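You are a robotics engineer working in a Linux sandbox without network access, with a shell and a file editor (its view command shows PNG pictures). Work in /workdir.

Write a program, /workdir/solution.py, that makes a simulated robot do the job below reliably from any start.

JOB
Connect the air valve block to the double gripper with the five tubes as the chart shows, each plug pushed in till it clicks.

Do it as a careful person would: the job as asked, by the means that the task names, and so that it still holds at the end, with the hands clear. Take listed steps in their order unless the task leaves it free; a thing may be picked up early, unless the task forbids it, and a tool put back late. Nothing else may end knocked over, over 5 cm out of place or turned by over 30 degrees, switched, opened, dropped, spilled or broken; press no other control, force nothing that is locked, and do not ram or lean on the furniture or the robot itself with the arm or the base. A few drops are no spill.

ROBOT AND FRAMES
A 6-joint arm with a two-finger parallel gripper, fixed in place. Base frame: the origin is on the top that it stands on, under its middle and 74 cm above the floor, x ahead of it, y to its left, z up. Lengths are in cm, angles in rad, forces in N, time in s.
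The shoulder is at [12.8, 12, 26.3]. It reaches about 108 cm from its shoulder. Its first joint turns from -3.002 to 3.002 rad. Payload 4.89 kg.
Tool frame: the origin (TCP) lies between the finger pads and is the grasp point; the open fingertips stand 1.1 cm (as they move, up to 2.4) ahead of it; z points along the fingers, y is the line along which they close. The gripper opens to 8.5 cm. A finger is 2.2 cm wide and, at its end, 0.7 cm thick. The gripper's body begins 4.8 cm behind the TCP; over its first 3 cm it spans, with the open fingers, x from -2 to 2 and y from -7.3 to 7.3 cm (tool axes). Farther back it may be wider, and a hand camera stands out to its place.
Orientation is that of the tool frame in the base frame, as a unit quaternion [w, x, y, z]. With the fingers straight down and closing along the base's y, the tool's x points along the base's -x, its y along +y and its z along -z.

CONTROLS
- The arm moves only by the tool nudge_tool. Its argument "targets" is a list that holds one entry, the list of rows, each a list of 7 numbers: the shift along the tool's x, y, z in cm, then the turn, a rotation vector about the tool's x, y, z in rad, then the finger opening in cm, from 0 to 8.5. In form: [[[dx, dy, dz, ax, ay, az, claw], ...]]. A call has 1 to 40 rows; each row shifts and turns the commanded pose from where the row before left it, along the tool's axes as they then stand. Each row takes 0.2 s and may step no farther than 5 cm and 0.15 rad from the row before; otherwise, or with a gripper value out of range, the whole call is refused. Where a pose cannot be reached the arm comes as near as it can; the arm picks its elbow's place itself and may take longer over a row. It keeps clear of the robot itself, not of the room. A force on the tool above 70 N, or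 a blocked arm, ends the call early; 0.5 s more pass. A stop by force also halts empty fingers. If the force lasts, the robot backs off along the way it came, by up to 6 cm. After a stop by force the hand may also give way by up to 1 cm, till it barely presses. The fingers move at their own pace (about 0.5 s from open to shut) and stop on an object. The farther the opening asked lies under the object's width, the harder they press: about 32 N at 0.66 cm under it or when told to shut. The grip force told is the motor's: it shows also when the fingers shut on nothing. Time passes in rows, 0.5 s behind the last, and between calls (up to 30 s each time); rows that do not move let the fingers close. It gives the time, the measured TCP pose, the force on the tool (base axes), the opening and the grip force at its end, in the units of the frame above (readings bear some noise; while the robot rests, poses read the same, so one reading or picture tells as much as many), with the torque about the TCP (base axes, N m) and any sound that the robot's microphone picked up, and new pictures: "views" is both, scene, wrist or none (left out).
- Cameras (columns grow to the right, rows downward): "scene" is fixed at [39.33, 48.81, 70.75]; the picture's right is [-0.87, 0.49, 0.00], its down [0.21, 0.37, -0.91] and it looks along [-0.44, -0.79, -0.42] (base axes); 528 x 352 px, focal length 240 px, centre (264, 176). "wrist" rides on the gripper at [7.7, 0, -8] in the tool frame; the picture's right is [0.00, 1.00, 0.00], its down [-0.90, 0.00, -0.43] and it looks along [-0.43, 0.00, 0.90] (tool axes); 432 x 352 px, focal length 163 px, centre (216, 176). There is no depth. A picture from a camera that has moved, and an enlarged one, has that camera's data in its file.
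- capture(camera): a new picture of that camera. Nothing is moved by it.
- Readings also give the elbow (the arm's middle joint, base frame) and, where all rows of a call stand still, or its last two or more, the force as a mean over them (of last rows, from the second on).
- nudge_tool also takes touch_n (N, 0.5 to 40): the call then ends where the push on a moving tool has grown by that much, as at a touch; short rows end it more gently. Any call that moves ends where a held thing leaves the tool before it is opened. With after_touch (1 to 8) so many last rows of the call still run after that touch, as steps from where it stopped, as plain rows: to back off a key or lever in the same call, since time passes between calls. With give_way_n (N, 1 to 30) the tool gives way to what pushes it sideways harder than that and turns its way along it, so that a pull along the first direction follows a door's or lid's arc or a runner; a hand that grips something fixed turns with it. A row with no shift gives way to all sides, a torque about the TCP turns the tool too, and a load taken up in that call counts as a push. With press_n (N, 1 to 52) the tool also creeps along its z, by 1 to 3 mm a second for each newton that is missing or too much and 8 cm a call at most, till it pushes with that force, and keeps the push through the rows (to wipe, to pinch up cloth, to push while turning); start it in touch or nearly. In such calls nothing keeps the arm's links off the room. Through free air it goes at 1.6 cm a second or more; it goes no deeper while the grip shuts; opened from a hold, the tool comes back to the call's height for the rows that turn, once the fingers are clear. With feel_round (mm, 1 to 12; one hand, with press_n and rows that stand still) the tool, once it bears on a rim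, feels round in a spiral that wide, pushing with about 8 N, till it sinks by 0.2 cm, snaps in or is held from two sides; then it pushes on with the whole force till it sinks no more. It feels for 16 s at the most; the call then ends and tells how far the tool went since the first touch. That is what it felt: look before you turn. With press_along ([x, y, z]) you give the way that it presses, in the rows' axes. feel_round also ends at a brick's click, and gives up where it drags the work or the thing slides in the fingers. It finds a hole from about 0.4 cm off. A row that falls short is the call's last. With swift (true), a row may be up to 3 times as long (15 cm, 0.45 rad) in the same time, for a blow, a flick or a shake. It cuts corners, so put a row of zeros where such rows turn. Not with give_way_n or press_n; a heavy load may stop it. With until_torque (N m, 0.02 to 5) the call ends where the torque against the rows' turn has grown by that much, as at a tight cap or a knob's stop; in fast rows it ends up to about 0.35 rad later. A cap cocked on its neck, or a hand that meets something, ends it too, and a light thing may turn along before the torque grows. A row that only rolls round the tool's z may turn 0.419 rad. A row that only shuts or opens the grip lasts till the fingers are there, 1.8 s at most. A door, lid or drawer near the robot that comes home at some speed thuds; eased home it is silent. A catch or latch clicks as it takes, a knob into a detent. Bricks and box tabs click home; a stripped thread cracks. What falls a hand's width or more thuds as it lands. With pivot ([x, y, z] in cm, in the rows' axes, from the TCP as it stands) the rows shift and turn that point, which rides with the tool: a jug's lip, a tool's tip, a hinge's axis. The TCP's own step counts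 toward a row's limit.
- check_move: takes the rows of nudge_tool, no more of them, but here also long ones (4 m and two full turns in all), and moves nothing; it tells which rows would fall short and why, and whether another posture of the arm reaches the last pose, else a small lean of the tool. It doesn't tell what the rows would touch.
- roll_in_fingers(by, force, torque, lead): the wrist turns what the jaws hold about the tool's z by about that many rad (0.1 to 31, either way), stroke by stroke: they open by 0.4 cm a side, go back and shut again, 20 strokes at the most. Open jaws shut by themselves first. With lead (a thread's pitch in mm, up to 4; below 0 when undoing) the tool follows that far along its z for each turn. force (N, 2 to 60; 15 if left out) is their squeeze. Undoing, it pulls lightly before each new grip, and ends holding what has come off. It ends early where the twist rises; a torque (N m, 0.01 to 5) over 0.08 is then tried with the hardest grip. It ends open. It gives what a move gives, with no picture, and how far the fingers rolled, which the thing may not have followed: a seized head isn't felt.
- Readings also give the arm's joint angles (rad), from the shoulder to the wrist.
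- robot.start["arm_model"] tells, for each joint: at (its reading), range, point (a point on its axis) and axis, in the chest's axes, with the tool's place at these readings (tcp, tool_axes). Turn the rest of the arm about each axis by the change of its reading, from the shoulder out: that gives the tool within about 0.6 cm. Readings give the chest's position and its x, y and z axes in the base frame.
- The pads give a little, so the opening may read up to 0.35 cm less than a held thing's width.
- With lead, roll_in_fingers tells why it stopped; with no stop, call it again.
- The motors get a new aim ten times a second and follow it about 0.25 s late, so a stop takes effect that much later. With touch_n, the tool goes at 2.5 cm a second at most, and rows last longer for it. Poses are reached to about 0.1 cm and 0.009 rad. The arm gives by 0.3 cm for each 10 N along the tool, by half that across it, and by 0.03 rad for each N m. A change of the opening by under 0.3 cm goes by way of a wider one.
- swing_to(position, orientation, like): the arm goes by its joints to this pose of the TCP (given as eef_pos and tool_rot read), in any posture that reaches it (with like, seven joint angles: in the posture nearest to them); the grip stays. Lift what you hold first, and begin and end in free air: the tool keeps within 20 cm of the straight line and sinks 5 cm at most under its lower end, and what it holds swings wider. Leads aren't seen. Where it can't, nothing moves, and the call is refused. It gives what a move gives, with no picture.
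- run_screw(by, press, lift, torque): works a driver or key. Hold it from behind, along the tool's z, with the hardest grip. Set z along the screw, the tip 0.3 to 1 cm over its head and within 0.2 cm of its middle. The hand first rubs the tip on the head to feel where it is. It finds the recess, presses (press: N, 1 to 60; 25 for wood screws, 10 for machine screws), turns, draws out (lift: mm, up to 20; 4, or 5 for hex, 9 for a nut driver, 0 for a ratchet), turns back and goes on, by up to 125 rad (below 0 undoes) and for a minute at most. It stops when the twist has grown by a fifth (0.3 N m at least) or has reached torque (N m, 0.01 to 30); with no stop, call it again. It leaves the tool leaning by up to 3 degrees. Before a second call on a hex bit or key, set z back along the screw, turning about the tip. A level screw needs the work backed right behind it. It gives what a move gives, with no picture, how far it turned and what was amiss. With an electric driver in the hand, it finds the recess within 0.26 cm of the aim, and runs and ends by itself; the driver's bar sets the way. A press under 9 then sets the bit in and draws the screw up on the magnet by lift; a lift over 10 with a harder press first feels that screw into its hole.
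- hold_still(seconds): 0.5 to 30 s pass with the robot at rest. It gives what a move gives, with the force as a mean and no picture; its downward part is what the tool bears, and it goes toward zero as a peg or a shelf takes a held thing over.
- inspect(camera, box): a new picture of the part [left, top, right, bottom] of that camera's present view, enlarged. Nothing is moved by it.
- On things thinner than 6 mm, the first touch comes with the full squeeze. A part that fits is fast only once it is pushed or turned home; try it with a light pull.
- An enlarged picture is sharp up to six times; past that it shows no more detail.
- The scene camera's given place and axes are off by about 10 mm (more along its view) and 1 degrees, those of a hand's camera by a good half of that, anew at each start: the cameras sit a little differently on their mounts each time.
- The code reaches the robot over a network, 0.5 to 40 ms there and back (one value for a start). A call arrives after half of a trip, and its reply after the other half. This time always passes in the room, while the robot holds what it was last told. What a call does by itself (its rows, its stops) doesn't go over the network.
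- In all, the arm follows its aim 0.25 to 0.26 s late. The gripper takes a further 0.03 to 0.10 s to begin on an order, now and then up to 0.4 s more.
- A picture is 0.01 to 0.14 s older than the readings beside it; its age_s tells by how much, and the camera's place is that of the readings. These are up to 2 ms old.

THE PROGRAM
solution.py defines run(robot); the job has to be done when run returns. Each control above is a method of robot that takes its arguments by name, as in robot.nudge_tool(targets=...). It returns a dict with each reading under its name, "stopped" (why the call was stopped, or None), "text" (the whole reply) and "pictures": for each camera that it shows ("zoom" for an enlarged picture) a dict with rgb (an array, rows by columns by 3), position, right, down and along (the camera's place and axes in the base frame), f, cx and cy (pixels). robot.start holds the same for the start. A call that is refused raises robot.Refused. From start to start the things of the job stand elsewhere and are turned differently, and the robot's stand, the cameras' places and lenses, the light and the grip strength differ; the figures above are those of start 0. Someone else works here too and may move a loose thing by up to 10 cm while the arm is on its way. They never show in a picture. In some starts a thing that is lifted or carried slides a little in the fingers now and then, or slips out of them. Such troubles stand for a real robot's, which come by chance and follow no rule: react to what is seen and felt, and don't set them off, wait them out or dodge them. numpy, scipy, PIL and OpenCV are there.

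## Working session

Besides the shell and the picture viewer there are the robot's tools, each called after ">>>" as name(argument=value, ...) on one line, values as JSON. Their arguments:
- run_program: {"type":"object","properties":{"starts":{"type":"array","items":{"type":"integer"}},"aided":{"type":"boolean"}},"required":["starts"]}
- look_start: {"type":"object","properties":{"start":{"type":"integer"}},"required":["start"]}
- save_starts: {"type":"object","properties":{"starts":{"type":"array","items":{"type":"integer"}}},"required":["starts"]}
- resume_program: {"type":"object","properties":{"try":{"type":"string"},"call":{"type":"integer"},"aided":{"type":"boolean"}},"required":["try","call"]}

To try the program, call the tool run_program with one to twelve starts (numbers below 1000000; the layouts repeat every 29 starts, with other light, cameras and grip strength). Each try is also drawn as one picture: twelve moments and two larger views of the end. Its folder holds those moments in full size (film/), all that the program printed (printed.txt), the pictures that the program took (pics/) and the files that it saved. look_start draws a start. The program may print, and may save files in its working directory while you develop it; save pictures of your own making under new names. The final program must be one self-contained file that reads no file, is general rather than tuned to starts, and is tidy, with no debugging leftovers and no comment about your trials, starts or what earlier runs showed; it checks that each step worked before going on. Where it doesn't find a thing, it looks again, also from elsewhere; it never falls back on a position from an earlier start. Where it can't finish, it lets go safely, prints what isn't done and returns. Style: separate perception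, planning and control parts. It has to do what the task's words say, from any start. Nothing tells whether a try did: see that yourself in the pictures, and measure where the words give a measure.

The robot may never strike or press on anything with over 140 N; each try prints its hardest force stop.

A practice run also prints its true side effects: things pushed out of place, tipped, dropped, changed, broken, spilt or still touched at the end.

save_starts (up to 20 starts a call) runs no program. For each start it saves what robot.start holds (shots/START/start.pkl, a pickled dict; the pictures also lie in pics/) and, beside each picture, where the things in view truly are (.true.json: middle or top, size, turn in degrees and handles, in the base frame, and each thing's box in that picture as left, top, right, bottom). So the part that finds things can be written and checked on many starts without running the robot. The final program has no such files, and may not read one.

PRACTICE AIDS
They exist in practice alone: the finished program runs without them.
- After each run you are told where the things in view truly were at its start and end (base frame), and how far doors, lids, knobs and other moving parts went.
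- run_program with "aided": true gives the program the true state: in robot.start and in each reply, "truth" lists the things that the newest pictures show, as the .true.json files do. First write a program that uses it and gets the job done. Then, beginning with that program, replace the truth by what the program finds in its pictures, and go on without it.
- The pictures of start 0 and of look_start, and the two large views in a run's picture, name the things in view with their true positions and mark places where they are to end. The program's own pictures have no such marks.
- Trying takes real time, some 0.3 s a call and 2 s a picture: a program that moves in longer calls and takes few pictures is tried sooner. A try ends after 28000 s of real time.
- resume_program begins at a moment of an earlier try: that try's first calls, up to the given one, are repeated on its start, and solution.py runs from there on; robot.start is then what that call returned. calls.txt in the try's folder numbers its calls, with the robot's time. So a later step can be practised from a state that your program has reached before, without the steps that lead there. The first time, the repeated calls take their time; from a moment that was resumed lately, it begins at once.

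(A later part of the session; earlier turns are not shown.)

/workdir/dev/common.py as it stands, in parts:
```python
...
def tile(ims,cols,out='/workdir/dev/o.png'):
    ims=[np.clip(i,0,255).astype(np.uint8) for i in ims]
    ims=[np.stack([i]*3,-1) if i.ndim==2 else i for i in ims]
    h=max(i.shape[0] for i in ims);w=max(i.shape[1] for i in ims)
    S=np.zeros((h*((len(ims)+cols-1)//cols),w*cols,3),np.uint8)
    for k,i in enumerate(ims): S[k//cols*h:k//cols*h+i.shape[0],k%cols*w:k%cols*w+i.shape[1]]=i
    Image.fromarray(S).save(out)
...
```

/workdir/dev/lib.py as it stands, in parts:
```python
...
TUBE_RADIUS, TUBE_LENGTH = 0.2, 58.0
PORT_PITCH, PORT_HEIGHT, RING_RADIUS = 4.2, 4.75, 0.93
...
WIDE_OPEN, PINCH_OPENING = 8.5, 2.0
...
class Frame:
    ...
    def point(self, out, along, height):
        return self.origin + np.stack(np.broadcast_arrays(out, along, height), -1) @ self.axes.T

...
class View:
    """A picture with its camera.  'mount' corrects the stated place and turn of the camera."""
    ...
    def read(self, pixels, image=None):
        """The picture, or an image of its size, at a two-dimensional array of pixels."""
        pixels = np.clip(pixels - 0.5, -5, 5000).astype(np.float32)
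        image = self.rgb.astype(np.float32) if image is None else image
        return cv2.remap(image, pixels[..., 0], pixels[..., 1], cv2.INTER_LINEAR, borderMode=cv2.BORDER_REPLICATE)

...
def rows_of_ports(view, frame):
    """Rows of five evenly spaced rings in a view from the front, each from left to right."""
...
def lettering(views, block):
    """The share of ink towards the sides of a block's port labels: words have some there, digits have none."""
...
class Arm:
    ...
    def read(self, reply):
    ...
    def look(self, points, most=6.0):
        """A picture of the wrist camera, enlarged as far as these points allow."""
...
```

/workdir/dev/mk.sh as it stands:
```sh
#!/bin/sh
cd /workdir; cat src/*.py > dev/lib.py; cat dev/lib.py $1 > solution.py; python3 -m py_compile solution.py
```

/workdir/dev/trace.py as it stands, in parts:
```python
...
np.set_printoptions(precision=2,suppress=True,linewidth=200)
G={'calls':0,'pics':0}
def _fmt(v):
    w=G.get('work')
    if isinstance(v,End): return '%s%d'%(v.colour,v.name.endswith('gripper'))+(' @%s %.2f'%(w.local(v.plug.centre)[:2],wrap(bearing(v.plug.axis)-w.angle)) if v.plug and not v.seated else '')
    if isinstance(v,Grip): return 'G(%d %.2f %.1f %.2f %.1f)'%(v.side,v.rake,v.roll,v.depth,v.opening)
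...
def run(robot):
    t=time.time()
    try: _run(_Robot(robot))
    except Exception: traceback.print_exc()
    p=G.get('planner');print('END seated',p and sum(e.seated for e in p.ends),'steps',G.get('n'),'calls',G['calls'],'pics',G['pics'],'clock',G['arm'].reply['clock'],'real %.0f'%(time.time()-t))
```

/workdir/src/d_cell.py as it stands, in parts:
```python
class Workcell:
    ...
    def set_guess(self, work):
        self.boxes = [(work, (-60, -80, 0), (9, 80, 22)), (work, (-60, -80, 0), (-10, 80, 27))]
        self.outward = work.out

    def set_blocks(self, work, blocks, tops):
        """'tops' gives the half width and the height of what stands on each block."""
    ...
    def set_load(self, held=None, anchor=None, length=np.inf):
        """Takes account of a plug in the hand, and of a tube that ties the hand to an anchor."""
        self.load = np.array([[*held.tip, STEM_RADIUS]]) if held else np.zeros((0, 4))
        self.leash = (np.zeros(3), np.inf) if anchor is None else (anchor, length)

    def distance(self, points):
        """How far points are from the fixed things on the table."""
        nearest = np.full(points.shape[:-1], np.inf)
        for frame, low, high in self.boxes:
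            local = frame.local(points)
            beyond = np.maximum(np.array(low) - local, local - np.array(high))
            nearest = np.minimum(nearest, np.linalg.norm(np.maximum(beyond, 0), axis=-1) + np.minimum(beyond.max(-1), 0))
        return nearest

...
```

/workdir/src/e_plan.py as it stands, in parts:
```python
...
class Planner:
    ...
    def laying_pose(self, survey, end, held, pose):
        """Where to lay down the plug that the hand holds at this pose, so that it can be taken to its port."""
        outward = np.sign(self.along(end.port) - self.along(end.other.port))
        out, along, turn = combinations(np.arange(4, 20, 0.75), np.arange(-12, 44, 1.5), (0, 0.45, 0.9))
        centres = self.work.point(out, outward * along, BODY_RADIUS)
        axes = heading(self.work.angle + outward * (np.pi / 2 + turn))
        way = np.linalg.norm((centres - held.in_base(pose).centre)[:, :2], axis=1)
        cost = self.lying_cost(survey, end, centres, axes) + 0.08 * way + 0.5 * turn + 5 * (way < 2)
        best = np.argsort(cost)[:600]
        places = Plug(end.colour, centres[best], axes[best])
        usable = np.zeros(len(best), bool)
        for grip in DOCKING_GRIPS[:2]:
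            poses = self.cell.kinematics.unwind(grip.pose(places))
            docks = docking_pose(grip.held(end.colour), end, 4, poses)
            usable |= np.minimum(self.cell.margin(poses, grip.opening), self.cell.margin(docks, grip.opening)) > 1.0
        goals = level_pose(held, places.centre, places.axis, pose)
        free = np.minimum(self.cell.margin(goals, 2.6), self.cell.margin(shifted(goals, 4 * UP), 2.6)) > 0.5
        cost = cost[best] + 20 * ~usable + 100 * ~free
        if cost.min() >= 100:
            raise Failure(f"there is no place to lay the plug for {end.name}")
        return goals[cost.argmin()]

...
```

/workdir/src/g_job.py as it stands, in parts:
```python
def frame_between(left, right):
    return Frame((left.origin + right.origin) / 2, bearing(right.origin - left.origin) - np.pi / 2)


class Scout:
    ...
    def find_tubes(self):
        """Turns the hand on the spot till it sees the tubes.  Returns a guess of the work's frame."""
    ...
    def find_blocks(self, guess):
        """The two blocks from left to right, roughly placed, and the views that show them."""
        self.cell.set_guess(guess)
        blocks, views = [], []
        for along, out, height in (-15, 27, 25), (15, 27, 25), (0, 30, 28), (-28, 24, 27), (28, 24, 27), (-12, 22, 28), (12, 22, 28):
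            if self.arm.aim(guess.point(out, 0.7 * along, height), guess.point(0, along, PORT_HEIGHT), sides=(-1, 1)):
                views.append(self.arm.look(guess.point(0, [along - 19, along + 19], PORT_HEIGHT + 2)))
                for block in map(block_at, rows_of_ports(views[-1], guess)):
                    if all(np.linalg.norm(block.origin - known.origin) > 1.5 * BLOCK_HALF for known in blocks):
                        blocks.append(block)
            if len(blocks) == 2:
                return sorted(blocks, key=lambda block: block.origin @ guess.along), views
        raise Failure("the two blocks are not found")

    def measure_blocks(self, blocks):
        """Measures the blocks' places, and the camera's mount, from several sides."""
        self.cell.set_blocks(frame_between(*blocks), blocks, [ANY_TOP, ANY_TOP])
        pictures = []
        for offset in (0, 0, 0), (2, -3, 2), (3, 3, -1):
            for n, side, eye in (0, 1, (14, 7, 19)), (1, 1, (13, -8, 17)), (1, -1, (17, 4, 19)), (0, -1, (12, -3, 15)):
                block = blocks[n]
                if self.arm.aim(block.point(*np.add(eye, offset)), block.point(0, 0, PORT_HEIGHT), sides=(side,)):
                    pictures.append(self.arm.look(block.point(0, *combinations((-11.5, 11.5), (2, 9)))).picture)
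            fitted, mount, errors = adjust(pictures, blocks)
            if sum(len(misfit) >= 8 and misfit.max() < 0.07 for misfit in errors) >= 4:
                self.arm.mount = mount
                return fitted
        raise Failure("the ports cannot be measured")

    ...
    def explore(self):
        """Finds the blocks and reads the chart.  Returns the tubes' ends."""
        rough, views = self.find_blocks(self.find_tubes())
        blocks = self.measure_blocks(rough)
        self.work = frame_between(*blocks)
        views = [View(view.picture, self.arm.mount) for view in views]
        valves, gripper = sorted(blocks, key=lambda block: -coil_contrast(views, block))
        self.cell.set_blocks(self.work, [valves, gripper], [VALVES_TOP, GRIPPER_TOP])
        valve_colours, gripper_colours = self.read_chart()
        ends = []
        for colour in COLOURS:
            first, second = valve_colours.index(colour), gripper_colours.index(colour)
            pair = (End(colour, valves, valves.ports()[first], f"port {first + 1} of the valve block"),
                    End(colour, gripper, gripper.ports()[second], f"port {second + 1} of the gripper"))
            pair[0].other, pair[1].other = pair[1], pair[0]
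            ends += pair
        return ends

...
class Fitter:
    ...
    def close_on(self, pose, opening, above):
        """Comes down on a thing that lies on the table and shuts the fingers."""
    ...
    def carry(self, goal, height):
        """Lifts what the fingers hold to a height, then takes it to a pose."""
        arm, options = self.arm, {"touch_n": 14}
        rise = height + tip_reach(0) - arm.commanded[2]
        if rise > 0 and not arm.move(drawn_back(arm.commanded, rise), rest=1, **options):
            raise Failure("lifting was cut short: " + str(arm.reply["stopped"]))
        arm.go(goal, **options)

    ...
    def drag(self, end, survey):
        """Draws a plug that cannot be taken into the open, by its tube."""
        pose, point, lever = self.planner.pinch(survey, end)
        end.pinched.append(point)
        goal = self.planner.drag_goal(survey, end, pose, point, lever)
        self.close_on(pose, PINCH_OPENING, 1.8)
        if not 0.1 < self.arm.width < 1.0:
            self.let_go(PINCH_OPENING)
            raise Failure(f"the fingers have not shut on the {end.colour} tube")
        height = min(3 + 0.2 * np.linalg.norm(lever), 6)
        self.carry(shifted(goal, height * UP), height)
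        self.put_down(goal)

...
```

View /workdir/dev/o.png

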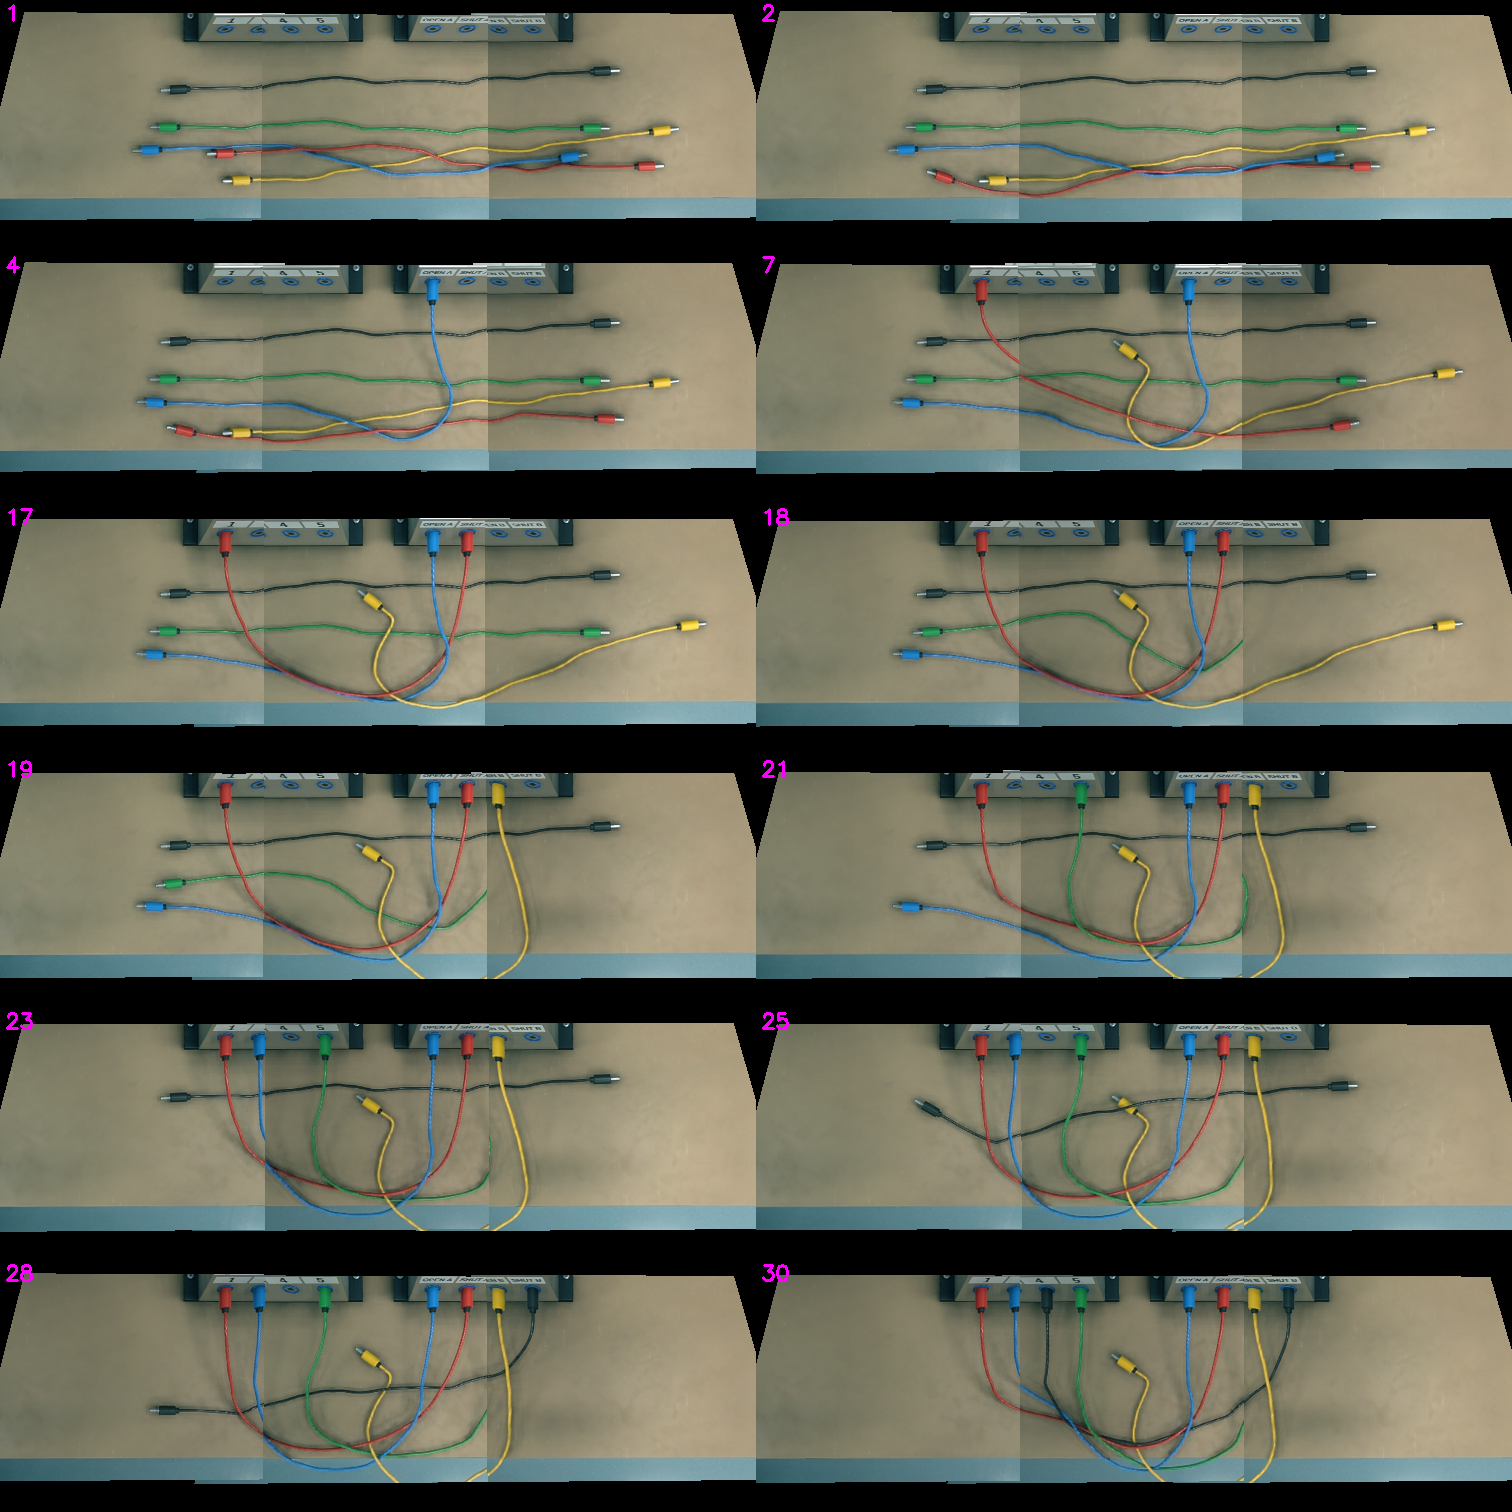

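```bash
cd /workdir && sed -n 298,331p runs/014_start4/calls.txt | cut -c1-110; python3 - <<'E'
s=open('src/g_job.py').read()
s=s.replace('''        """The two blocks from left to right, roughly placed, and the views that show them."""
        self.cell.set_guess(guess)
        blocks, views = [], []''','''        """The two blocks from left to right, roughly placed."""
        self.cell.set_guess(guess)
        blocks = []''')
s=s.replace('''                views.append(self.arm.look(guess.point(0, [along - 19, along + 19], PORT_HEIGHT + 2)))
                for block in map(block_at, rows_of_ports(views[-1], guess)):''','''                view = self.arm.look(guess.point(0, [along - 19, along + 19], PORT_HEIGHT))
                for block in map(block_at, rows_of_ports(view, guess)):''')
s=s.replace("block.origin @ guess.along), views","block.origin @ guess.along)")
s=s.replace('''"""Measures the blocks' places, and the camera's mount, from several sides."""''','''"""Measures the blocks and the camera's mount from several sides.  Returns the valve block, then the gripper's."""''')
s=s.replace('''            if sum(len(misfit) >= 8 and misfit.max() < 0.07 for misfit in errors) >= 4:
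                self.arm.mount = mount
                return fitted
''','''            ink = [lettering([View(picture, mount) for picture in pictures], block) for block in fitted]
            if sum(len(misfit) >= 8 and misfit.max() < 0.07 for misfit in errors) >= 4 and min(ink) < 0.1 < max(ink) - 0.05:
                self.arm.mount, self.work = mount, frame_between(*fitted)
                return fitted if ink[0] < ink[1] else fitted[::-1]
''')
a=s.index("        rough, views = ");b=s.index("        self.cell.set_blocks(self.work, [valves")
s=s[:a]+"        valves, gripper = self.measure_blocks(self.find_blocks(self.find_tubes()))\n"+s[b:]
s=s.replace('''        arm, options = self.arm, {"touch_n": 14}
''','''        arm, options = self.arm, {"touch_n": 14} if self.cell.is_leashed() else {}
''')
s=s.replace('''        self.close_on(pose, PINCH_OPENING, 1.8)
''','''        self.close_on(pose, PINCH_OPENING, 1.8)
        self.cell.set_load(None, end.anchor, TUBE_LENGTH + 3 - np.linalg.norm(lever))
''')
open('src/g_job.py','w').write(s)
s=open('src/d_cell.py').read()
s=s.replace('''    def distance(self''','''    def is_leashed(self):
        return np.isfinite(self.leash[1])

    def distance(self''')
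open('src/d_cell.py','w').write(s)
s=open('src/e_plan.py').read()
s=s.replace("+ 0.08 * way + 0.5 * turn + 5 * (way < 2)","+ 0.08 * way + 0.5 * turn + 5 * (way < 2) + 0.25 * np.maximum(26 - along, 0)")
open('src/e_plan.py','w').write(s)
s=open('dev/trace.py').read()
s=s.replace("G={'calls':0,'pics':0}","G={'calls':0,'pics':0}\n_print=print;_log=open('trace.txt','w')\ndef print(*a,**k): k.pop('flush',0);_print(*a,**k,file=_log,flush=True)\nJob.MOST_STEPS=22")
s=s.replace("    except Exception: traceback.print_exc()","    except Exception: _print(traceback.format_exc()[-700:]);print(traceback.format_exc())")
s=s.replace("p=G.get('planner');print(","p=G.get('planner');_print(")
open('dev/trace.py','w').write(s)
E
sh dev/mk.sh dev/trace.py
```

```text
298 683.0 s nudge_tool
299 684.7 s nudge_tool
300 687.4 s nudge_tool
301 687.4 s inspect
302 690.4 s nudge_tool
303 690.4 s inspect
304 693.3 s nudge_tool
305 693.3 s inspect
306 702.5 s nudge_tool
307 702.5 s inspect
308 707.4 s nudge_tool
309 710.7 s nudge_tool
310 711.6 s nudge_tool
311 712.5 s nudge_tool
312 713.4 s nudge_tool
313 715.1 s nudge_tool
314 716.0 s nudge_tool
315 716.9 s nudge_tool
316 720.7 s nudge_tool
317 727.4 s nudge_tool
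318 730.6 s nudge_tool
319 731.5 s nudge_tool
320 732.5 s nudge_tool
321 733.4 s nudge_tool
322 736.5 s nudge_tool
323 737.6 s nudge_tool
324 738.7 s nudge_tool
325 739.8 s nudge_tool
326 740.9 s nudge_tool
327 742.2 s nudge_tool
328 743.5 s nudge_tool
329 744.4 s nudge_tool
330 745.8 s nudge_tool
331 747.5 s nudge_tool
```

>>> run_program(starts=[0,1,2,5,6,7,9,12,13,16,17,18], aided=true)

```text
start 0: the program ran to its end; ended at 1037 s after 522 calls; force stops 0; side effects: none; picture: runs/015_start0/film.png
truly, at the start (base frame, cm): blue air tube middle [49.3, -44.3, 0.3]; blue tube plug middle [49.6, -13.6, 0.7], turned 179.0 degrees; red air tube middle [44.1, -39.7, 0.3]; red tube plug middle [43.1, -9.0, 0.7], turned -178.0 degrees; green air tube middle [34.9, -49.5, 0.3]; green tube plug middle [39.8, -19.5, 0.7], turned 174.0 degrees; yellow air tube middle [35.8, -37.9, 0.3]; yellow tube plug middle [35.3, -7.5, 0.7], turned 0.0 degrees; black air tube middle [32.1, -46.4, 0.4]; black tube plug middle [33.5, -15.8, 0.7], turned 1.0 degrees
truly, at the end (base frame, cm): blue air tube middle [44.0, -49.9, 1.9]; blue tube plug middle [30.3, -33.2, 4.8], turned -68.0 degrees; red air tube middle [44.1, -47.2, 1.8]; red tube plug middle [30.2, -37.4, 4.8], turned 68.0 degrees; green air tube middle [38.1, -43.9, 1.0]; green tube plug middle [30.3, -20.6, 4.8], turned -88.0 degrees; yellow air tube middle [41.7, -37.6, 1.8]; yellow tube plug middle [30.3, -54.8, 4.8], turned 93.0 degrees; yellow tube plug middle [30.3, -29.0, 4.8], turned 87.0 degrees; black air tube middle [40.8, -42.7, 0.3]; black tube plug middle [40.5, -12.6, 0.7], turned -167.0 degrees
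END seated 7 steps 22 calls 522 pics 92 clock 1036.6 real 1481

start 1: the program ran to its end; ended at 1010 s after 471 calls; force stops 0; side effects: al green a on the floor; al green b on the floor; picture: runs/015_start1/film.png
truly, at the start (base frame, cm): blue air tube middle [42.0, -52.3, 0.4]; blue tube plug middle [42.4, -83.0, 0.7], turned 178.0 degrees; blue tube plug middle [36.9, -22.4, 0.7], turned 25.0 degrees; red air tube middle [40.8, -44.6, 0.3]; red tube plug middle [39.3, -75.1, 0.7], turned 174.0 degrees; red tube plug middle [43.8, -14.1, 0.7], turned 2.0 degrees; green air tube middle [33.4, -43.3, 0.3]; green tube plug middle [27.7, -72.8, 0.7], turned 0.0 degrees; green tube plug middle [39.3, -13.7, 0.7], turned 175.0 degrees; yellow air tube middle [32.4, -37.1, 0.3]; yellow tube plug middle [28.9, -67.3, 0.7], turned 162.0 degrees; yellow tube plug middle [34.8, -6.6, 0.7], turned -2.0 degrees; black air tube middle [35.0, -50.7, 0.4]; black tube plug middle [30.9, -80.6, 0.7], turned -6.0 degrees; black tube plug middle [35.1, -21.0, 0.7], turned -170.0 degrees; air line chart middle [-0.9, -73.9, 13.3], turned 93.0 degrees
truly, at the end (base frame, cm): blue air tube middle [38.9, -55.7, 1.9]; blue tube plug middle [25.3, -72.4, 4.8], turned -71.0 degrees; red air tube middle [38.4, -51.5, 1.9]; red tube plug middle [25.3, -68.2, 4.8], turned -86.0 degrees; red tube plug middle [25.3, -42.4, 4.8], turned 74.0 degrees; green air tube middle [50.6, -33.2, -73.7]; green tube plug middle [76.7, -46.5, -73.3], turned 64.0 degrees; yellow air tube middle [38.8, -44.5, 1.8]; yellow tube plug middle [25.3, -59.8, 4.8], turned -91.0 degrees; black air tube middle [38.4, -39.6, 2.1]; black tube plug middle [25.3, -55.6, 4.8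], turned -90.0 degrees; air line chart middle [-0.9, -73.9, 13.3], turned 93.0 degrees
END seated 8 steps 22 calls 471 pics 89 clock 1009.8 real 1395

start 2: the program ran to its end; ended at 811 s after 396 calls; force stops 0; side effects: none; picture: runs/015_start2/film.png
truly, at the start (base frame, cm): blue air tube middle [40.5, -54.7, 0.3]; blue tube plug middle [40.8, -85.3, 0.7], turned 3.0 degrees; blue tube plug middle [40.7, -24.1, 0.7], turned 145.0 degrees; red air tube middle [39.5, -42.9, 0.4]; red tube plug middle [41.0, -73.6, 0.7], turned 6.0 degrees; red tube plug middle [38.3, -12.2, 0.7], turned -177.0 degrees; green air tube middle [34.4, -55.8, 0.3]; green tube plug middle [35.9, -25.1, 0.7], turned -2.0 degrees; yellow air tube middle [29.5, -38.9, 0.3]; yellow tube plug middle [31.9, -69.5, 0.7], turned 5.0 degrees; yellow tube plug middle [26.9, -8.2, 0.7], turned -175.0 degrees; black air tube middle [27.5, -46.3, 0.3]; black tube plug middle [30.1, -77.0, 0.7], turned 6.0 degrees; black tube plug middle [25.0, -15.7, 0.7], turned 5.0 degrees
truly, at the end (base frame, cm): blue air tube middle [37.5, -52.1, 2.3]; blue tube plug middle [25.2, -72.4, 4.8], turned 98.0 degrees; red air tube middle [38.0, -50.3, 2.0]; red tube plug middle [25.2, -68.2, 4.8], turned -93.0 degrees; red tube plug middle [25.3, -42.4, 4.8], turned 73.0 degrees; green air tube middle [38.0, -44.2, 2.1]; green tube plug middle [25.3, -64.0, 4.8], turned 93.0 degrees; yellow air tube middle [38.7, -43.5, 1.8]; yellow tube plug middle [25.2, -59.8, 4.8], turned -93.0 degrees; black air tube middle [37.6, -43.6, 1.9]; black tube plug middle [25.2, -55.6, 4.8], turned -89.0 degrees; air line chart middle [-0.7, -67.8, 13.3], turned 94.0 degrees
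END seated 10 steps 13 calls 396 pics 67 clock 810.7 real 1160

start 5: the program ran to its end; ended at 29 s after 10 calls; force stops 0; side effects: none; picture: runs/015_start5/film.png
truly, at the start (base frame, cm): blue air tube middle [44.0, -50.7, 0.3]; blue tube plug middle [43.7, -81.4, 0.7], turned -1.0 degrees; blue tube plug middle [44.3, -19.9, 0.7], turned 179.0 degrees; red air tube middle [39.7, -40.3, 0.3]; red tube plug middle [40.2, -71.1, 0.7], turned 1.0 degrees; red tube plug middle [39.1, -9.6, 0.7], turned -179.0 degrees; green air tube middle [26.5, -38.1, 0.3]; green tube plug middle [27.2, -68.8, 0.7], turned 3.0 degrees; green tube plug middle [25.9, -7.3, 0.7], turned 1.0 degrees; yellow air tube middle [35.7, -27.8, 0.3]; yellow tube plug middle [32.7, -58.4, 0.7], turned -5.0 degrees; yellow tube plug middle [38.4, 2.8, 0.7], turned 175.0 degrees; black air tube middle [30.2, -46.7, 0.3]; black tube plug middle [33.2, -77.3, 0.7], turned 7.0 degrees; black tube plug middle [27.2, -16.1, 0.7], turned 6.0 degrees; air line chart middle [-6.9, -61.8, 13.3], turned 78.0 degrees
truly, at the end (base frame, cm): blue air tube middle [44.0, -50.7, 0.3]; blue tube plug middle [43.7, -81.4, 0.7], turned -1.0 degrees; blue tube plug middle [44.3, -19.9, 0.7], turned 179.0 degrees; red air tube middle [39.7, -40.3, 0.3]; red tube plug middle [40.2, -71.1, 0.7], turned 1.0 degrees; red tube plug middle [39.1, -9.6, 0.7], turned -179.0 degrees; green air tube middle [26.5, -38.1, 0.3]; green tube plug middle [27.2, -68.8, 0.7], turned 3.0 degrees; green tube plug middle [25.9, -7.3, 0.7], turned 1.0 degrees; yellow air tube middle [35.7, -27.8, 0.3]; yellow tube plug middle [32.7, -58.4, 0.7], turned -5.0 degrees; black air tube middle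 [30.2, -46.7, 0.3]; black tube plug middle [33.2, -77.3, 0.7], turned 7.0 degrees; black tube plug middle [27.2, -16.1, 0.7], turned 6.0 degrees; air line chart middle [-6.9, -61.8, 13.3], turned 78.0 degrees
END seated None steps None calls 10 pics 6 clock 28.9 real 55

start 6: the program ran to its end; ended at 861 s after 426 calls; force stops 0; side effects: none; picture: runs/015_start6/film.png
truly, at the start (base frame, cm): blue air tube middle [38.7, -58.4, 0.3]; blue tube plug middle [38.0, -89.2, 0.7], turned -1.0 degrees; blue tube plug middle [39.5, -27.7, 0.7], turned 178.0 degrees; red air tube middle [44.6, -46.4, 0.3]; red tube plug middle [45.3, -77.1, 0.7], turned 3.0 degrees; red tube plug middle [43.7, -15.6, 0.7], turned -180.0 degrees; green air tube middle [30.6, -59.8, 0.3]; green tube plug middle [31.6, -90.5, 0.7], turned 177.0 degrees; green tube plug middle [31.9, -29.2, 0.7], turned -9.0 degrees; yellow air tube middle [43.6, -43.0, 0.5]; yellow tube plug middle [40.2, -72.6, 0.7], turned -178.0 degrees; yellow tube plug middle [48.3, -13.8, 0.7], turned 12.0 degrees; black air tube middle [32.8, -52.3, 0.3]; black tube plug middle [29.4, -82.7, 0.7], turned -6.0 degrees; black tube plug middle [34.8, -21.8, 0.7], turned 176.0 degrees
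truly, at the end (base frame, cm): blue air tube middle [43.6, -56.9, 1.8]; blue tube plug middle [30.4, -72.4, 4.8], turned 93.0 degrees; blue tube plug middle [30.3, -38.2, 4.8], turned 85.0 degrees; red air tube middle [44.7, -52.7, 1.9]; red tube plug middle [30.3, -68.2, 4.8], turned 93.0 degrees; red tube plug middle [30.3, -42.4, 4.8], turned 87.0 degrees; green air tube middle [42.0, -46.7, 2.1]; green tube plug middle [30.3, -64.0, 4.8], turned 90.0 degrees; green tube plug middle [30.3, -25.6, 4.8], turned 90.0 degrees; yellow air tube middle [44.9, -46.5, 1.8]; yellow tube plug middle [30.3, -59.8, 4.8], turned 93.0 degrees; yellow tube plug middle [30.4, -34.0, 4.8], turned 89.0 degrees; black air tube middle [42.7, -46.9, 1.9]; black tube plug middle [30.4, -55.6, 4.8], turned 91.0 degrees; black tube plug middle [30.4, -29.8, 4.8], turned -53.0 degrees
END seated 10 steps 14 calls 426 pics 70 clock 861.4 real 1263

start 7: the program ran to its end; ended at 857 s after 412 calls; force stops 0; side effects: none; picture: runs/015_start7/film.png
truly, at the start (base frame, cm): blue air tube middle [42.1, -57.6, 0.3]; blue tube plug middle [43.8, -26.8, 0.7], turned 177.0 degrees; red air tube middle [36.5, -34.8, 0.3]; red tube plug middle [40.0, -65.0, 0.7], turned -173.0 degrees; red tube plug middle [33.7, -4.5, 0.7], turned 5.0 degrees; green air tube middle [36.2, -51.0, 0.5]; green tube plug middle [31.7, -20.6, 0.7], turned -168.0 degrees; yellow air tube middle [31.8, -41.5, 0.4]; yellow tube plug middle [27.4, -71.9, 0.7], turned -8.0 degrees; yellow tube plug middle [36.3, -11.1, 0.7], turned 162.0 degrees; black air tube middle [33.1, -54.1, 0.3]; black tube plug middle [30.8, -23.5, 0.7], turned 178.0 degrees
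truly, at the end (base frame, cm): blue air tube middle [38.9, -55.7, 1.8]; blue tube plug middle [25.4, -38.2, 4.8], turned -43.0 degrees; red air tube middle [37.9, -51.1, 1.9]; red tube plug middle [25.4, -42.4, 4.8], turned 87.0 degrees; green air tube middle [38.0, -45.6, 2.0]; green tube plug middle [25.3, -25.6, 4.8], turned 87.0 degrees; yellow air tube middle [39.4, -43.6, 1.9]; yellow tube plug middle [25.4, -34.0, 4.8], turned 88.0 degrees; black air tube middle [37.6, -46.8, 1.9]; black tube plug middle [25.4, -29.8, 4.8], turned 50.0 degrees
END seated 10 steps 16 calls 412 pics 77 clock 856.8 real 1248

start 9: the program ran to its end; ended at 772 s after 381 calls; force stops 0; side effects: none; picture: runs/015_start9/film.png
truly, at the start (base frame, cm): blue air tube middle [47.9, -50.1, 0.4]; blue tube plug middle [47.5, -80.8, 0.7], turned -2.0 degrees; blue tube plug middle [44.2, -19.8, 0.7], turned -167.0 degrees; red air tube middle [45.5, -45.3, 0.3]; red tube plug middle [45.9, -75.8, 0.7], turned 178.0 degrees; red tube plug middle [47.3, -14.8, 0.7], turned -1.0 degrees; green air tube middle [44.1, -38.0, 0.3]; green tube plug middle [42.4, -68.7, 0.7], turned 177.0 degrees; green tube plug middle [45.9, -7.3, 0.7], turned -6.0 degrees; yellow air tube middle [31.3, -39.1, 0.3]; yellow tube plug middle [31.7, -69.8, 0.7], turned 1.0 degrees; yellow tube plug middle [30.7, -8.4, 0.7], turned -179.0 degrees; black air tube middle [36.6, -48.3, 0.3]; black tube plug middle [38.0, -79.0, 0.7], turned 4.0 degrees; black tube plug middle [35.3, -17.5, 0.7], turned 3.0 degrees
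truly, at the end (base frame, cm): blue air tube middle [43.9, -49.6, 2.1]; blue tube plug middle [30.3, -33.2, 4.8], turned -89.0 degrees; red air tube middle [44.7, -47.9, 1.9]; red tube plug middle [30.3, -37.4, 4.8], turned -85.0 degrees; green air tube middle [43.1, -39.8, 2.1]; green tube plug middle [30.3, -20.6, 4.8], turned 86.0 degrees; yellow air tube middle [44.1, -39.6, 2.1]; yellow tube plug middle [30.3, -29.0, 4.8], turned 91.0 degrees; black air tube middle [44.2, -38.6, 1.9]; black tube plug middle [30.3, -24.8, 4.8], turned -90.0 degrees
END seated 10 steps 13 calls 381 pics 65 clock 772.1 real 1077

start 12: the program ran to its end; ended at 53 s after 19 calls; force stops 0; side effects: none; picture: runs/015_start12/film.png
truly, at the start (base frame, cm): blue air tube middle [44.2, -38.3, 0.3]; blue tube plug middle [43.8, -69.1, 0.7], turned -1.0 degrees; blue tube plug middle [44.6, -7.6, 0.7], turned 0.0 degrees; red air tube middle [41.6, -27.3, 0.3]; red tube plug middle [39.0, -58.0, 0.7], turned -4.0 degrees; red tube plug middle [43.7, 3.3, 0.7], turned 175.0 degrees; green air tube middle [36.2, -41.7, 0.3]; green tube plug middle [35.6, -12.2, 0.7], turned -164.0 degrees; yellow air tube middle [35.9, -27.8, 0.4]; yellow tube plug middle [33.9, -55.6, 0.7], turned -154.0 degrees; yellow tube plug middle [38.6, 0.6, 0.7], turned 19.0 degrees; black air tube middle [28.6, -38.2, 0.3]; black tube plug middle [27.6, -7.4, 0.7], turned 2.0 degrees
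truly, at the end (base frame, cm): blue air tube middle [44.2, -38.3, 0.3]; blue tube plug middle [43.8, -69.1, 0.7], turned -1.0 degrees; blue tube plug middle [44.6, -7.6, 0.7], turned 0.0 degrees; red air tube middle [41.6, -27.3, 0.3]; red tube plug middle [39.0, -58.0, 0.7], turned -4.0 degrees; red tube plug middle [43.7, 3.3, 0.7], turned 175.0 degrees; green air tube middle [36.2, -41.7, 0.3]; green tube plug middle [34.6, -71.4, 0.7], turned 7.0 degrees; green tube plug middle [35.6, -12.2, 0.7], turned -164.0 degrees; yellow air tube middle [35.9, -27.8, 0.4]; yellow tube plug middle [33.9, -55.6, 0.7], turned -154.0 degrees; yellow tube plug middle [38.6, 0.6, 0.7], turned 19.0 degrees; black air tube middle [28.6, -38.2, 0.3]; black tube plug middle [29.6, -68.9, 0.7], turned 175.0 degrees; black tube plug middle [27.6, -7.4, 0.7], turned 2.0 degrees
END seated None steps None calls 19 pics 12 clock 53.1 real 118

start 13: the program ran to its end; ended at 55 s after 19 calls; force stops 0; side effects: none; picture: runs/015_start13/film.png
truly, at the start (base frame, cm): blue air tube middle [57.2, -20.8, 0.4]; blue tube plug middle [81.4, -39.5, 0.7], turned 52.0 degrees; blue tube plug middle [33.7, -2.0, 0.7], turned -152.0 degrees; red air tube middle [47.4, -9.8, 0.3]; red tube plug middle [65.8, -34.4, 0.7], turned -144.0 degrees; red tube plug middle [29.2, 15.0, 0.7], turned 34.0 degrees; green air tube middle [56.6, -12.2, 0.3]; green tube plug middle [78.6, -33.7, 0.7], turned 46.0 degrees; green tube plug middle [36.3, 10.7, 0.7], turned -148.0 degrees; yellow air tube middle [35.8, -5.6, 0.3]; yellow tube plug middle [58.1, -26.7, 0.7], turned 46.0 degrees; yellow tube plug middle [13.5, 15.6, 0.7], turned -134.0 degrees; black air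 tube middle [48.7, -3.8, 0.4]; black tube plug middle [65.6, -28.8, 0.7], turned 40.0 degrees; black tube plug middle [30.8, 20.4, 0.7], turned -132.0 degrees
truly, at the end (base frame, cm): blue air tube middle [57.2, -20.8, 0.4]; blue tube plug middle [81.4, -39.5, 0.7], turned 52.0 degrees; blue tube plug middle [33.7, -2.0, 0.7], turned -152.0 degrees; red air tube middle [47.4, -9.8, 0.3]; red tube plug middle [65.8, -34.4, 0.7], turned -144.0 degrees; red tube plug middle [29.2, 15.0, 0.7], turned 34.0 degrees; green air tube middle [56.6, -12.2, 0.3]; green tube plug middle [78.6, -33.7, 0.7], turned 46.0 degrees; green tube plug middle [36.3, 10.7, 0.7], turned -148.0 degrees; yellow air tube middle [35.8, -5.6, 0.3]; yellow tube plug middle [58.1, -26.7, 0.7], turned 46.0 degrees; yellow tube plug middle [13.5, 15.6, 0.7], turned -134.0 degrees; black air tube middle [48.7, -3.8, 0.4]; black tube plug middle [65.6, -28.8, 0.7], turned 40.0 degrees; black tube plug middle [30.8, 20.4, 0.7], turned -132.0 degrees
END seated None steps None calls 19 pics 12 clock 54.9 real 124

start 16: the program ran to its end; ended at 946 s after 481 calls; force stops 0; side effects: none; picture: runs/015_start16/film.png
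truly, at the start (base frame, cm): blue air tube middle [32.1, -57.3, 0.4]; blue tube plug middle [35.7, -87.8, 0.7], turned -175.0 degrees; blue tube plug middle [30.4, -26.8, 0.7], turned -3.0 degrees; red air tube middle [45.1, -40.8, 0.3]; red tube plug middle [44.0, -71.5, 0.7], turned -1.0 degrees; red tube plug middle [46.2, -10.0, 0.7], turned 177.0 degrees; green air tube middle [40.2, -48.9, 0.3]; green tube plug middle [38.8, -79.6, 0.7], turned 175.0 degrees; green tube plug middle [41.6, -18.2, 0.7], turned -3.0 degrees; yellow air tube middle [38.0, -33.6, 0.3]; yellow tube plug middle [37.2, -64.4, 0.7], turned 178.0 degrees; yellow tube plug middle [38.9, -2.9, 0.7], turned -2.0 degrees; black air tube middle [35.4, -42.9, 0.3]; black tube plug middle [38.2, -73.3, 0.7], turned 13.0 degrees; black tube plug middle [33.6, -12.3, 0.7], turned -177.0 degrees
truly, at the end (base frame, cm): blue air tube middle [45.0, -55.5, 1.4]; blue tube plug middle [48.8, -85.4, 0.7], turned 2.0 degrees; red air tube middle [43.2, -45.4, 2.1]; green air tube middle [42.8, -38.6, 1.7]; yellow air tube middle [42.1, -40.0, 1.9]; black air tube middle [36.8, -41.4, 1.8]; air line chart middle [6.6, -69.0, 13.3], turned 97.0 degrees
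END seated 9 steps 22 calls 481 pics 96 clock 945.5 real 1272

start 17: the program ran to its end; ended at 946 s after 472 calls; force stops 0; side effects: none; picture: runs/015_start17/film.png
truly, at the start (base frame, cm): blue air tube middle [48.7, -35.3, 0.3]; blue tube plug middle [48.5, -66.0, 0.7], turned 0.0 degrees; red air tube middle [44.9, -39.1, 0.3]; red tube plug middle [45.4, -69.8, 0.7], turned 0.0 degrees; green air tube middle [34.1, -53.4, 0.3]; green tube plug middle [31.3, -83.9, 0.7], turned -3.0 degrees; green tube plug middle [33.6, -22.8, 0.7], turned -176.0 degrees; yellow air tube middle [37.0, -34.7, 0.5]; yellow tube plug middle [30.3, -63.1, 0.7], turned 5.0 degrees; yellow tube plug middle [39.7, -7.4, 0.7], turned -150.0 degrees; black air tube middle [39.2, -47.5, 0.3]; black tube plug middle [42.5, -78.0, 0.7], turned 6.0 degrees; black tube plug middle [35.5, -17.0, 0.7], turned -175.0 degrees; air line chart middle [3.4, -67.2, 13.3], turned 84.0 degrees
truly, at the end (base frame, cm): blue air tube middle [43.0, -48.2, 2.0]; blue tube plug middle [30.3, -67.4, 4.8], turned 100.0 degrees; blue tube plug middle [30.3, -33.2, 4.8], turned 89.0 degrees; red air tube middle [44.2, -46.5, 1.9]; red tube plug middle [30.3, -63.2, 4.8], turned 112.0 degrees; red tube plug middle [30.3, -37.4, 4.8], turned 60.0 degrees; green air tube middle [42.5, -40.9, 1.7]; green tube plug middle [30.4, -59.0, 4.8], turned 95.0 degrees; yellow air tube middle [44.0, -38.4, 2.0]; yellow tube plug middle [30.3, -54.8, 4.8], turned -78.0 degrees; yellow tube plug middle [30.3, -29.0, 4.8], turned -94.0 degrees; black air tube middle [42.6, -42.5, 1.9]; black tube plug middle [30.5, -50.6, 4.8], turned 127.0 degrees
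END seated 10 steps 16 calls 472 pics 83 clock 945.9 real 1367

start 18: the program ran to its end; ended at 878 s after 412 calls; force stops 0; side effects: none; picture: runs/015_start18/film.png
truly, at the start (base frame, cm): blue air tube middle [33.2, -62.0, 0.5]; blue tube plug middle [33.7, -91.9, 0.7], turned 9.0 degrees; blue tube plug middle [26.9, -33.1, 0.7], turned -168.0 degrees; red air tube middle [41.2, -49.0, 0.3]; red tube plug middle [39.3, -79.6, 0.7], turned -3.0 degrees; red tube plug middle [43.2, -18.3, 0.7], turned 176.0 degrees; green air tube middle [36.7, -55.3, 0.3]; green tube plug middle [38.2, -86.0, 0.7], turned 3.0 degrees; green tube plug middle [35.3, -24.6, 0.7], turned 3.0 degrees; yellow air tube middle [31.2, -37.1, 0.3]; yellow tube plug middle [27.3, -67.3, 0.7], turned 9.0 degrees; yellow tube plug middle [34.8, -6.8, 0.7], turned 173.0 degrees; black air tube middle [26.6, -44.7, 0.3]; black tube plug middle [29.5, -75.3, 0.7], turned -175.0 degrees; black tube plug middle [23.6, -14.2, 0.7], turned 13.0 degrees
truly, at the end (base frame, cm): blue air tube middle [37.6, -52.2, 2.0]; blue tube plug middle [25.2, -72.3, 4.8], turned 91.0 degrees; red air tube middle [39.2, -51.6, 2.0]; red tube plug middle [25.2, -68.2, 4.8], turned 91.0 degrees; red tube plug middle [25.2, -42.4, 4.8], turned 73.0 degrees; green air tube middle [36.2, -46.3, 2.1]; green tube plug middle [25.3, -64.0, 4.8], turned 87.0 degrees; green tube plug middle [25.2, -25.6, 4.8], turned -89.0 degrees; yellow air tube middle [34.6, -48.7, 1.9]; yellow tube plug middle [25.2, -59.8, 4.8], turned 87.0 degrees; yellow tube plug middle [25.2, -34.0, 4.8], turned -94.0 degrees; black air tube middle [32.6, -45.8, 2.0]; black tube plug middle [25.2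, -55.6, 4.8], turned 126.0 degrees; black tube plug middle [25.2, -29.8, 4.8], turned 89.0 degrees; air line chart middle [3.2, -75.2, 13.3], turned 106.0 degrees
END seated 10 steps 14 calls 412 pics 71 clock 877.7 real 1334
```

```bash
cd /workdir; for k in 5 12 13; do cat runs/015_start$k/trace.txt 2>/dev/null || find runs/015_start$k -name trace.txt; done; cat > dev/brief.py <<'E'
import sys,re,glob
for run in sys.argv[1:]:
    print('#####',run)
    t=open(glob.glob(f'/workdir/runs/{run}/**/trace.txt',recursive=True)[0]).read()
    for part in t.split('== step ')[1:]:
        L=part.splitlines();h=re.sub(r' \| unseen \[\]','',L[0]);h=re.sub(r'\[(\d+) \d+s\]',r'[\1]',h);x=[]
        for l in L[1:]:
            if 'Trying again' in l or 'Stopped' in l or 'Not ' in l: x.append('!'+l.split(': ',1)[1][:60])
            elif 'stopped' in l or 'ended' in l: x.append('{'+re.sub(r'\s+',' ',l)[-200:][:75]+'}')
            elif 'thud' in l: x.append('THUD')
            elif 'feel_for' in l: x.append('feel')
            elif 'laying_pose' in l or 'drag_goal' in l: x.append('to'+str([round(float(v)) for v in re.findall(r'-?\d+\.\d*',l.split('->')[1])[:2]]))
            elif '] pinch' in l: x.append('at'+str([round(float(v)) for v in re.findall(r'-?\d+\.\d*',l.split('->')[1])[:2]]))
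        print(re.sub(r'\s+',' ',h),*x)
E
python3 dev/brief.py 015_start0 015_start1 015_start16
cat > dev/pics.py <<'E'
from common import *
F=sorted(glob.glob(f'/workdir/runs/{sys.argv[1]}/pics/*zoom.png'));lo,hi=int(sys.argv[2]),int(sys.argv[3]);ims=[]
for f in F:
    n=int(f.split('/')[-1].split('_')[0])
    if lo<=n<=hi: im=np.array(Image.open(f).convert('RGB'));cv2.putText(im,str(n),(5,20),0,.7,(255,0,255),2);ims.append(im)
tile(ims,min(len(ims),4))
E
cat > dev/t23.py <<'E'
from common import *
ims=[]
for k in (5,12,13):
    F=sorted(glob.glob(f'/workdir/runs/015_start{k}/pics/*zoom.png'));print(k,len(F))
    ims+=[cv2.resize(np.array(Image.open(f).convert('RGB')),None,fx=.55,fy=.55,interpolation=cv2.INTER_AREA) for f in F]
tile(ims,6)
E
python3 dev/t23.py
```

```text
Stopped: a move was cut short: out of reach.
Stopped: the tubes are not found.
Stopped: the tubes are not found.
##### 015_start0
1 [31] yellow0 @[ 1.59 -23.53] -1.75 drag at[7, 21] to[17, 21] !the fingers have not shut on the yellow tube.
2 [49] black1 @[ 3.87 27.79] 1.57 move to[10, 30]
3 [69] green1 @[10.31 24.07] 1.57 connect !the green plug does not lie free.
4 [77] red0 @[ 15.66 -26.1 ] -1.57 connect
5 [111] yellow0 @[ 1.69 -23.53] -1.75 drag at[7, 24] to[18, 24]
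6 [130] yellow0 @[ 1.89 -20.51] -1.92 drag at[18, 14] to[19, 19]
7 [149] black0 @[ 2.88 -27. ] -1.75 drag at[4, -21] to[11, -21] { [151] stopped in row 9: the force on the tool changed by as much as was as} !the fingers have met something on the way down.
8 [158] yellow0 @[ 4.02 -15.81] -2.09 drag at[18, 12] to[17, 16]
9 [178] yellow0 @[ 7.34 -12.44] -2.09 move to[8, -27] { [192] stopped in row 16: the force on the tool changed by as much as was a}
10 [200] black0 @[ 3.48 -25.95] -1.92 move to[6, -32]
11 [221] black1 @[ 9.32 26.5 ] 1.57 drag at[10, 22] to[17, 25] { [225] stopped in row 5: the force on the tool changed by as much as was as} !the fingers have met something on the way down.
12 [232] black1 @[ 9.22 26.45] 1.57 drag at[10, 19] to[16, 24] { [236] stopped in row 6: the force on the tool changed by as much as was as} !the fingers have met something on the way down.
13 [243] yellow0 @[ 7.74 -27.89] -1.75 connect { [261] stopped in row 10: the force on the tool changed by as much as was a} {(-0.11 2N) [262] stopped in row 3: it sank and bears again, or is held from} feel to[12, -26] !the plug has not clicked into port 4 of the valve block.
14 [279] black1 @[ 9.22 26.55] 1.57 drag at[11, 16] to[16, 20]
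15 [300] green1 @[ 8.83 23.82] 1.75 connect { [308] stopped in row 6: the arm was blocked (forearm on something outside)} !the fingers have met something on the way down.
16 [315] yellow0 @[ 11.31 -22.79] -1.75 connect
17 [343] green1 @[ 8.83 23.58] 1.75 move to[18, 25]
18 [365] green1 @[17.35 25.66] 1.57 connect
19 [396] blue1 @[20.12 29.87] 1.57 connect
20 [429] blue0 @[ 20.32 -30.07] -2.09 connect
21 [463] red1 @[13.98 33.09] 1.75 connect
22 [497] yellow1 @[11.6 39.48] 1.92 connect
##### 015_start1
1 [31] green0 @[ 3.17 -23.37] -1.57 drag at[9, 5] to[18, 5]
2 [47] blue1 @[12.99 26.44] 1.92 drag at[18, -5] to[18, -9]
3 [67] green0 @[ 1.73 -19.65] -2.09 drag at[12, -9] to[19, -9]
4 [83] yellow0 @[ 7.63 -18.26] -1.40 drag at[7, -14] to[18, -17]
5 [101] yellow0 @[ 18.34 -21.49] -1.40 connect
6 [131] blue1 @[13.68 21.19] 1.92 connect THUD { [147] stopped in row 9: the force on the tool changed by as much as was as} {(-0.04 1N) [148] stopped in row 3: it sank and bears again, or is held from} feel
7 [163] black1 @[ 2.37 10.7 ] 1.05 drag | unseen ['green0', 'green1'] at[10, -14] to[17, -14]
8 [178] black1 @[2.08 9.91] 0.87 drag | unseen ['green0', 'green1'] at[13, -22] to[17, -22]
9 [196] black1 @[2.67 9.72] 0.87 drag | unseen ['green0', 'green1'] at[2, 6] to[9, 1]
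10 [212] black0 @[ 10.75 -24.16] -2.62 connect | unseen ['green0', 'green1']
11 [242] red0 @[ 14.77 -25.9 ] -1.57 connect | unseen ['green0', 'green1']
12 [274] black1 @[9.31 5.35] 0.70 move | unseen ['green0', 'green1'] { [280] stopped in row 6: the arm was blocked (forearm on something outside)} !the fingers have met something on the way down.
13 [287] black1 @[9.27 5.35] 0.70 move | unseen ['green0', 'green1'] !the fingers have met something on the way down.
14 [300] black1 @[9.36 5.4 ] 0.70 move | unseen ['green0', 'green1'] { [306] stopped in row 6: the arm was blocked (forearm on something outside)} !the fingers have met something on the way down.
15 [313] black1 @[9.27 5.35] 0.70 drag | unseen ['green0', 'green1'] at[9, 1] to[9, -5]
16 [334] black1 @[ 9.17 -0.45] 1.05 connect | unseen ['green0', 'green1']
17 [365] red1 @[19.03 33.09] 1.57 connect | unseen ['green0', 'green1']
18 [395] blue0 @[ 17.64 -36.56] -1.57 connect | unseen ['green0', 'green1']
19 [426] yellow1 @[ 9.02 38.69] 1.57 connect | unseen ['green0', 'green1']
20 [459] green1 drag | unseen ['green0', 'green1'] !the green tube is not seen.
21 [465] green0 drag | unseen ['green0', 'green1'] !the green tube is not seen.
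22 [471] green1 drag | unseen ['green0', 'green1'] !the green tube is not seen.
##### 015_start16
1 [31] blue1 @[ 1.09 16.71] 1.57 drag at[0, 1] !there is no way to draw the blue tube clear.
2 [37] yellow0 @[ 7.73 -19.8 ] -1.57 connect !the yellow plug does not lie free.
3 [45] green1 @[12.09 25.41] 1.57 connect !the fingers have met something on the way down.
4 [58] blue1 @[ 1.04 16.99] 1.57 drag at[5, -30] to[17, -30]
5 [77] blue1 @[ 1.53 13.09] 1.92 drag at[4, 6] to[16, 0]
6 [95] blue1 @[11.3 5.95] 2.27 connect { [113] stopped in row 11: the force on the tool changed by as much as was a} {(-0.31 -1N) [114] stopped in row 3: it sank and bears again, or is held fro} feel
7 [129] yellow0 @[ 7.63 -19.8 ] -1.57 move to[6, -31]
8 [149] red0 @[ 14.37 -27.09] -1.57 connect
9 [181] green1 @[11.99 25.41] 1.57 connect { [187] stopped in row 6: the arm was blocked (forearm on something outside)} !the fingers have met something on the way down.
10 [194] green1 @[11.99 25.41] 1.57 move to[13, 31]
11 [211] green0 @[ 10.21 -27.83] -1.75 drag at[11, -23] to[15, -23]
12 [231] green0 @[ 15.76 -27.88] -1.40 connect
13 [266] black0 @[ 8.43 -28.92] -1.40 connect
14 [296] yellow1 @[ 9.12 28.98] 1.57 connect
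15 [325] black1 @[ 6.44 31.61] 1.57 connect
16 [357] red1 @[16.65 32.95] 1.57 connect
17 [390] blue0 @[ 19.23 -41.12] -1.57 connect !there is no free way for the arm.
18 [398] yellow0 @[ 5.45 -31.45] -1.57 connect
19 [432] green1 @[11.89 35.18] 1.92 connect !a move was cut short: out of reach.
20 [441] blue0 @[ 19.23 -41.12] -1.57 connect !there is no free way for the arm.
21 [449] green1 @[11.9 35.18] 1.92 connect
22 [479] blue0 @[ 19.23 -41.12] -1.57 move !there is no free way for the arm.
5 6
12 12
13 12
```

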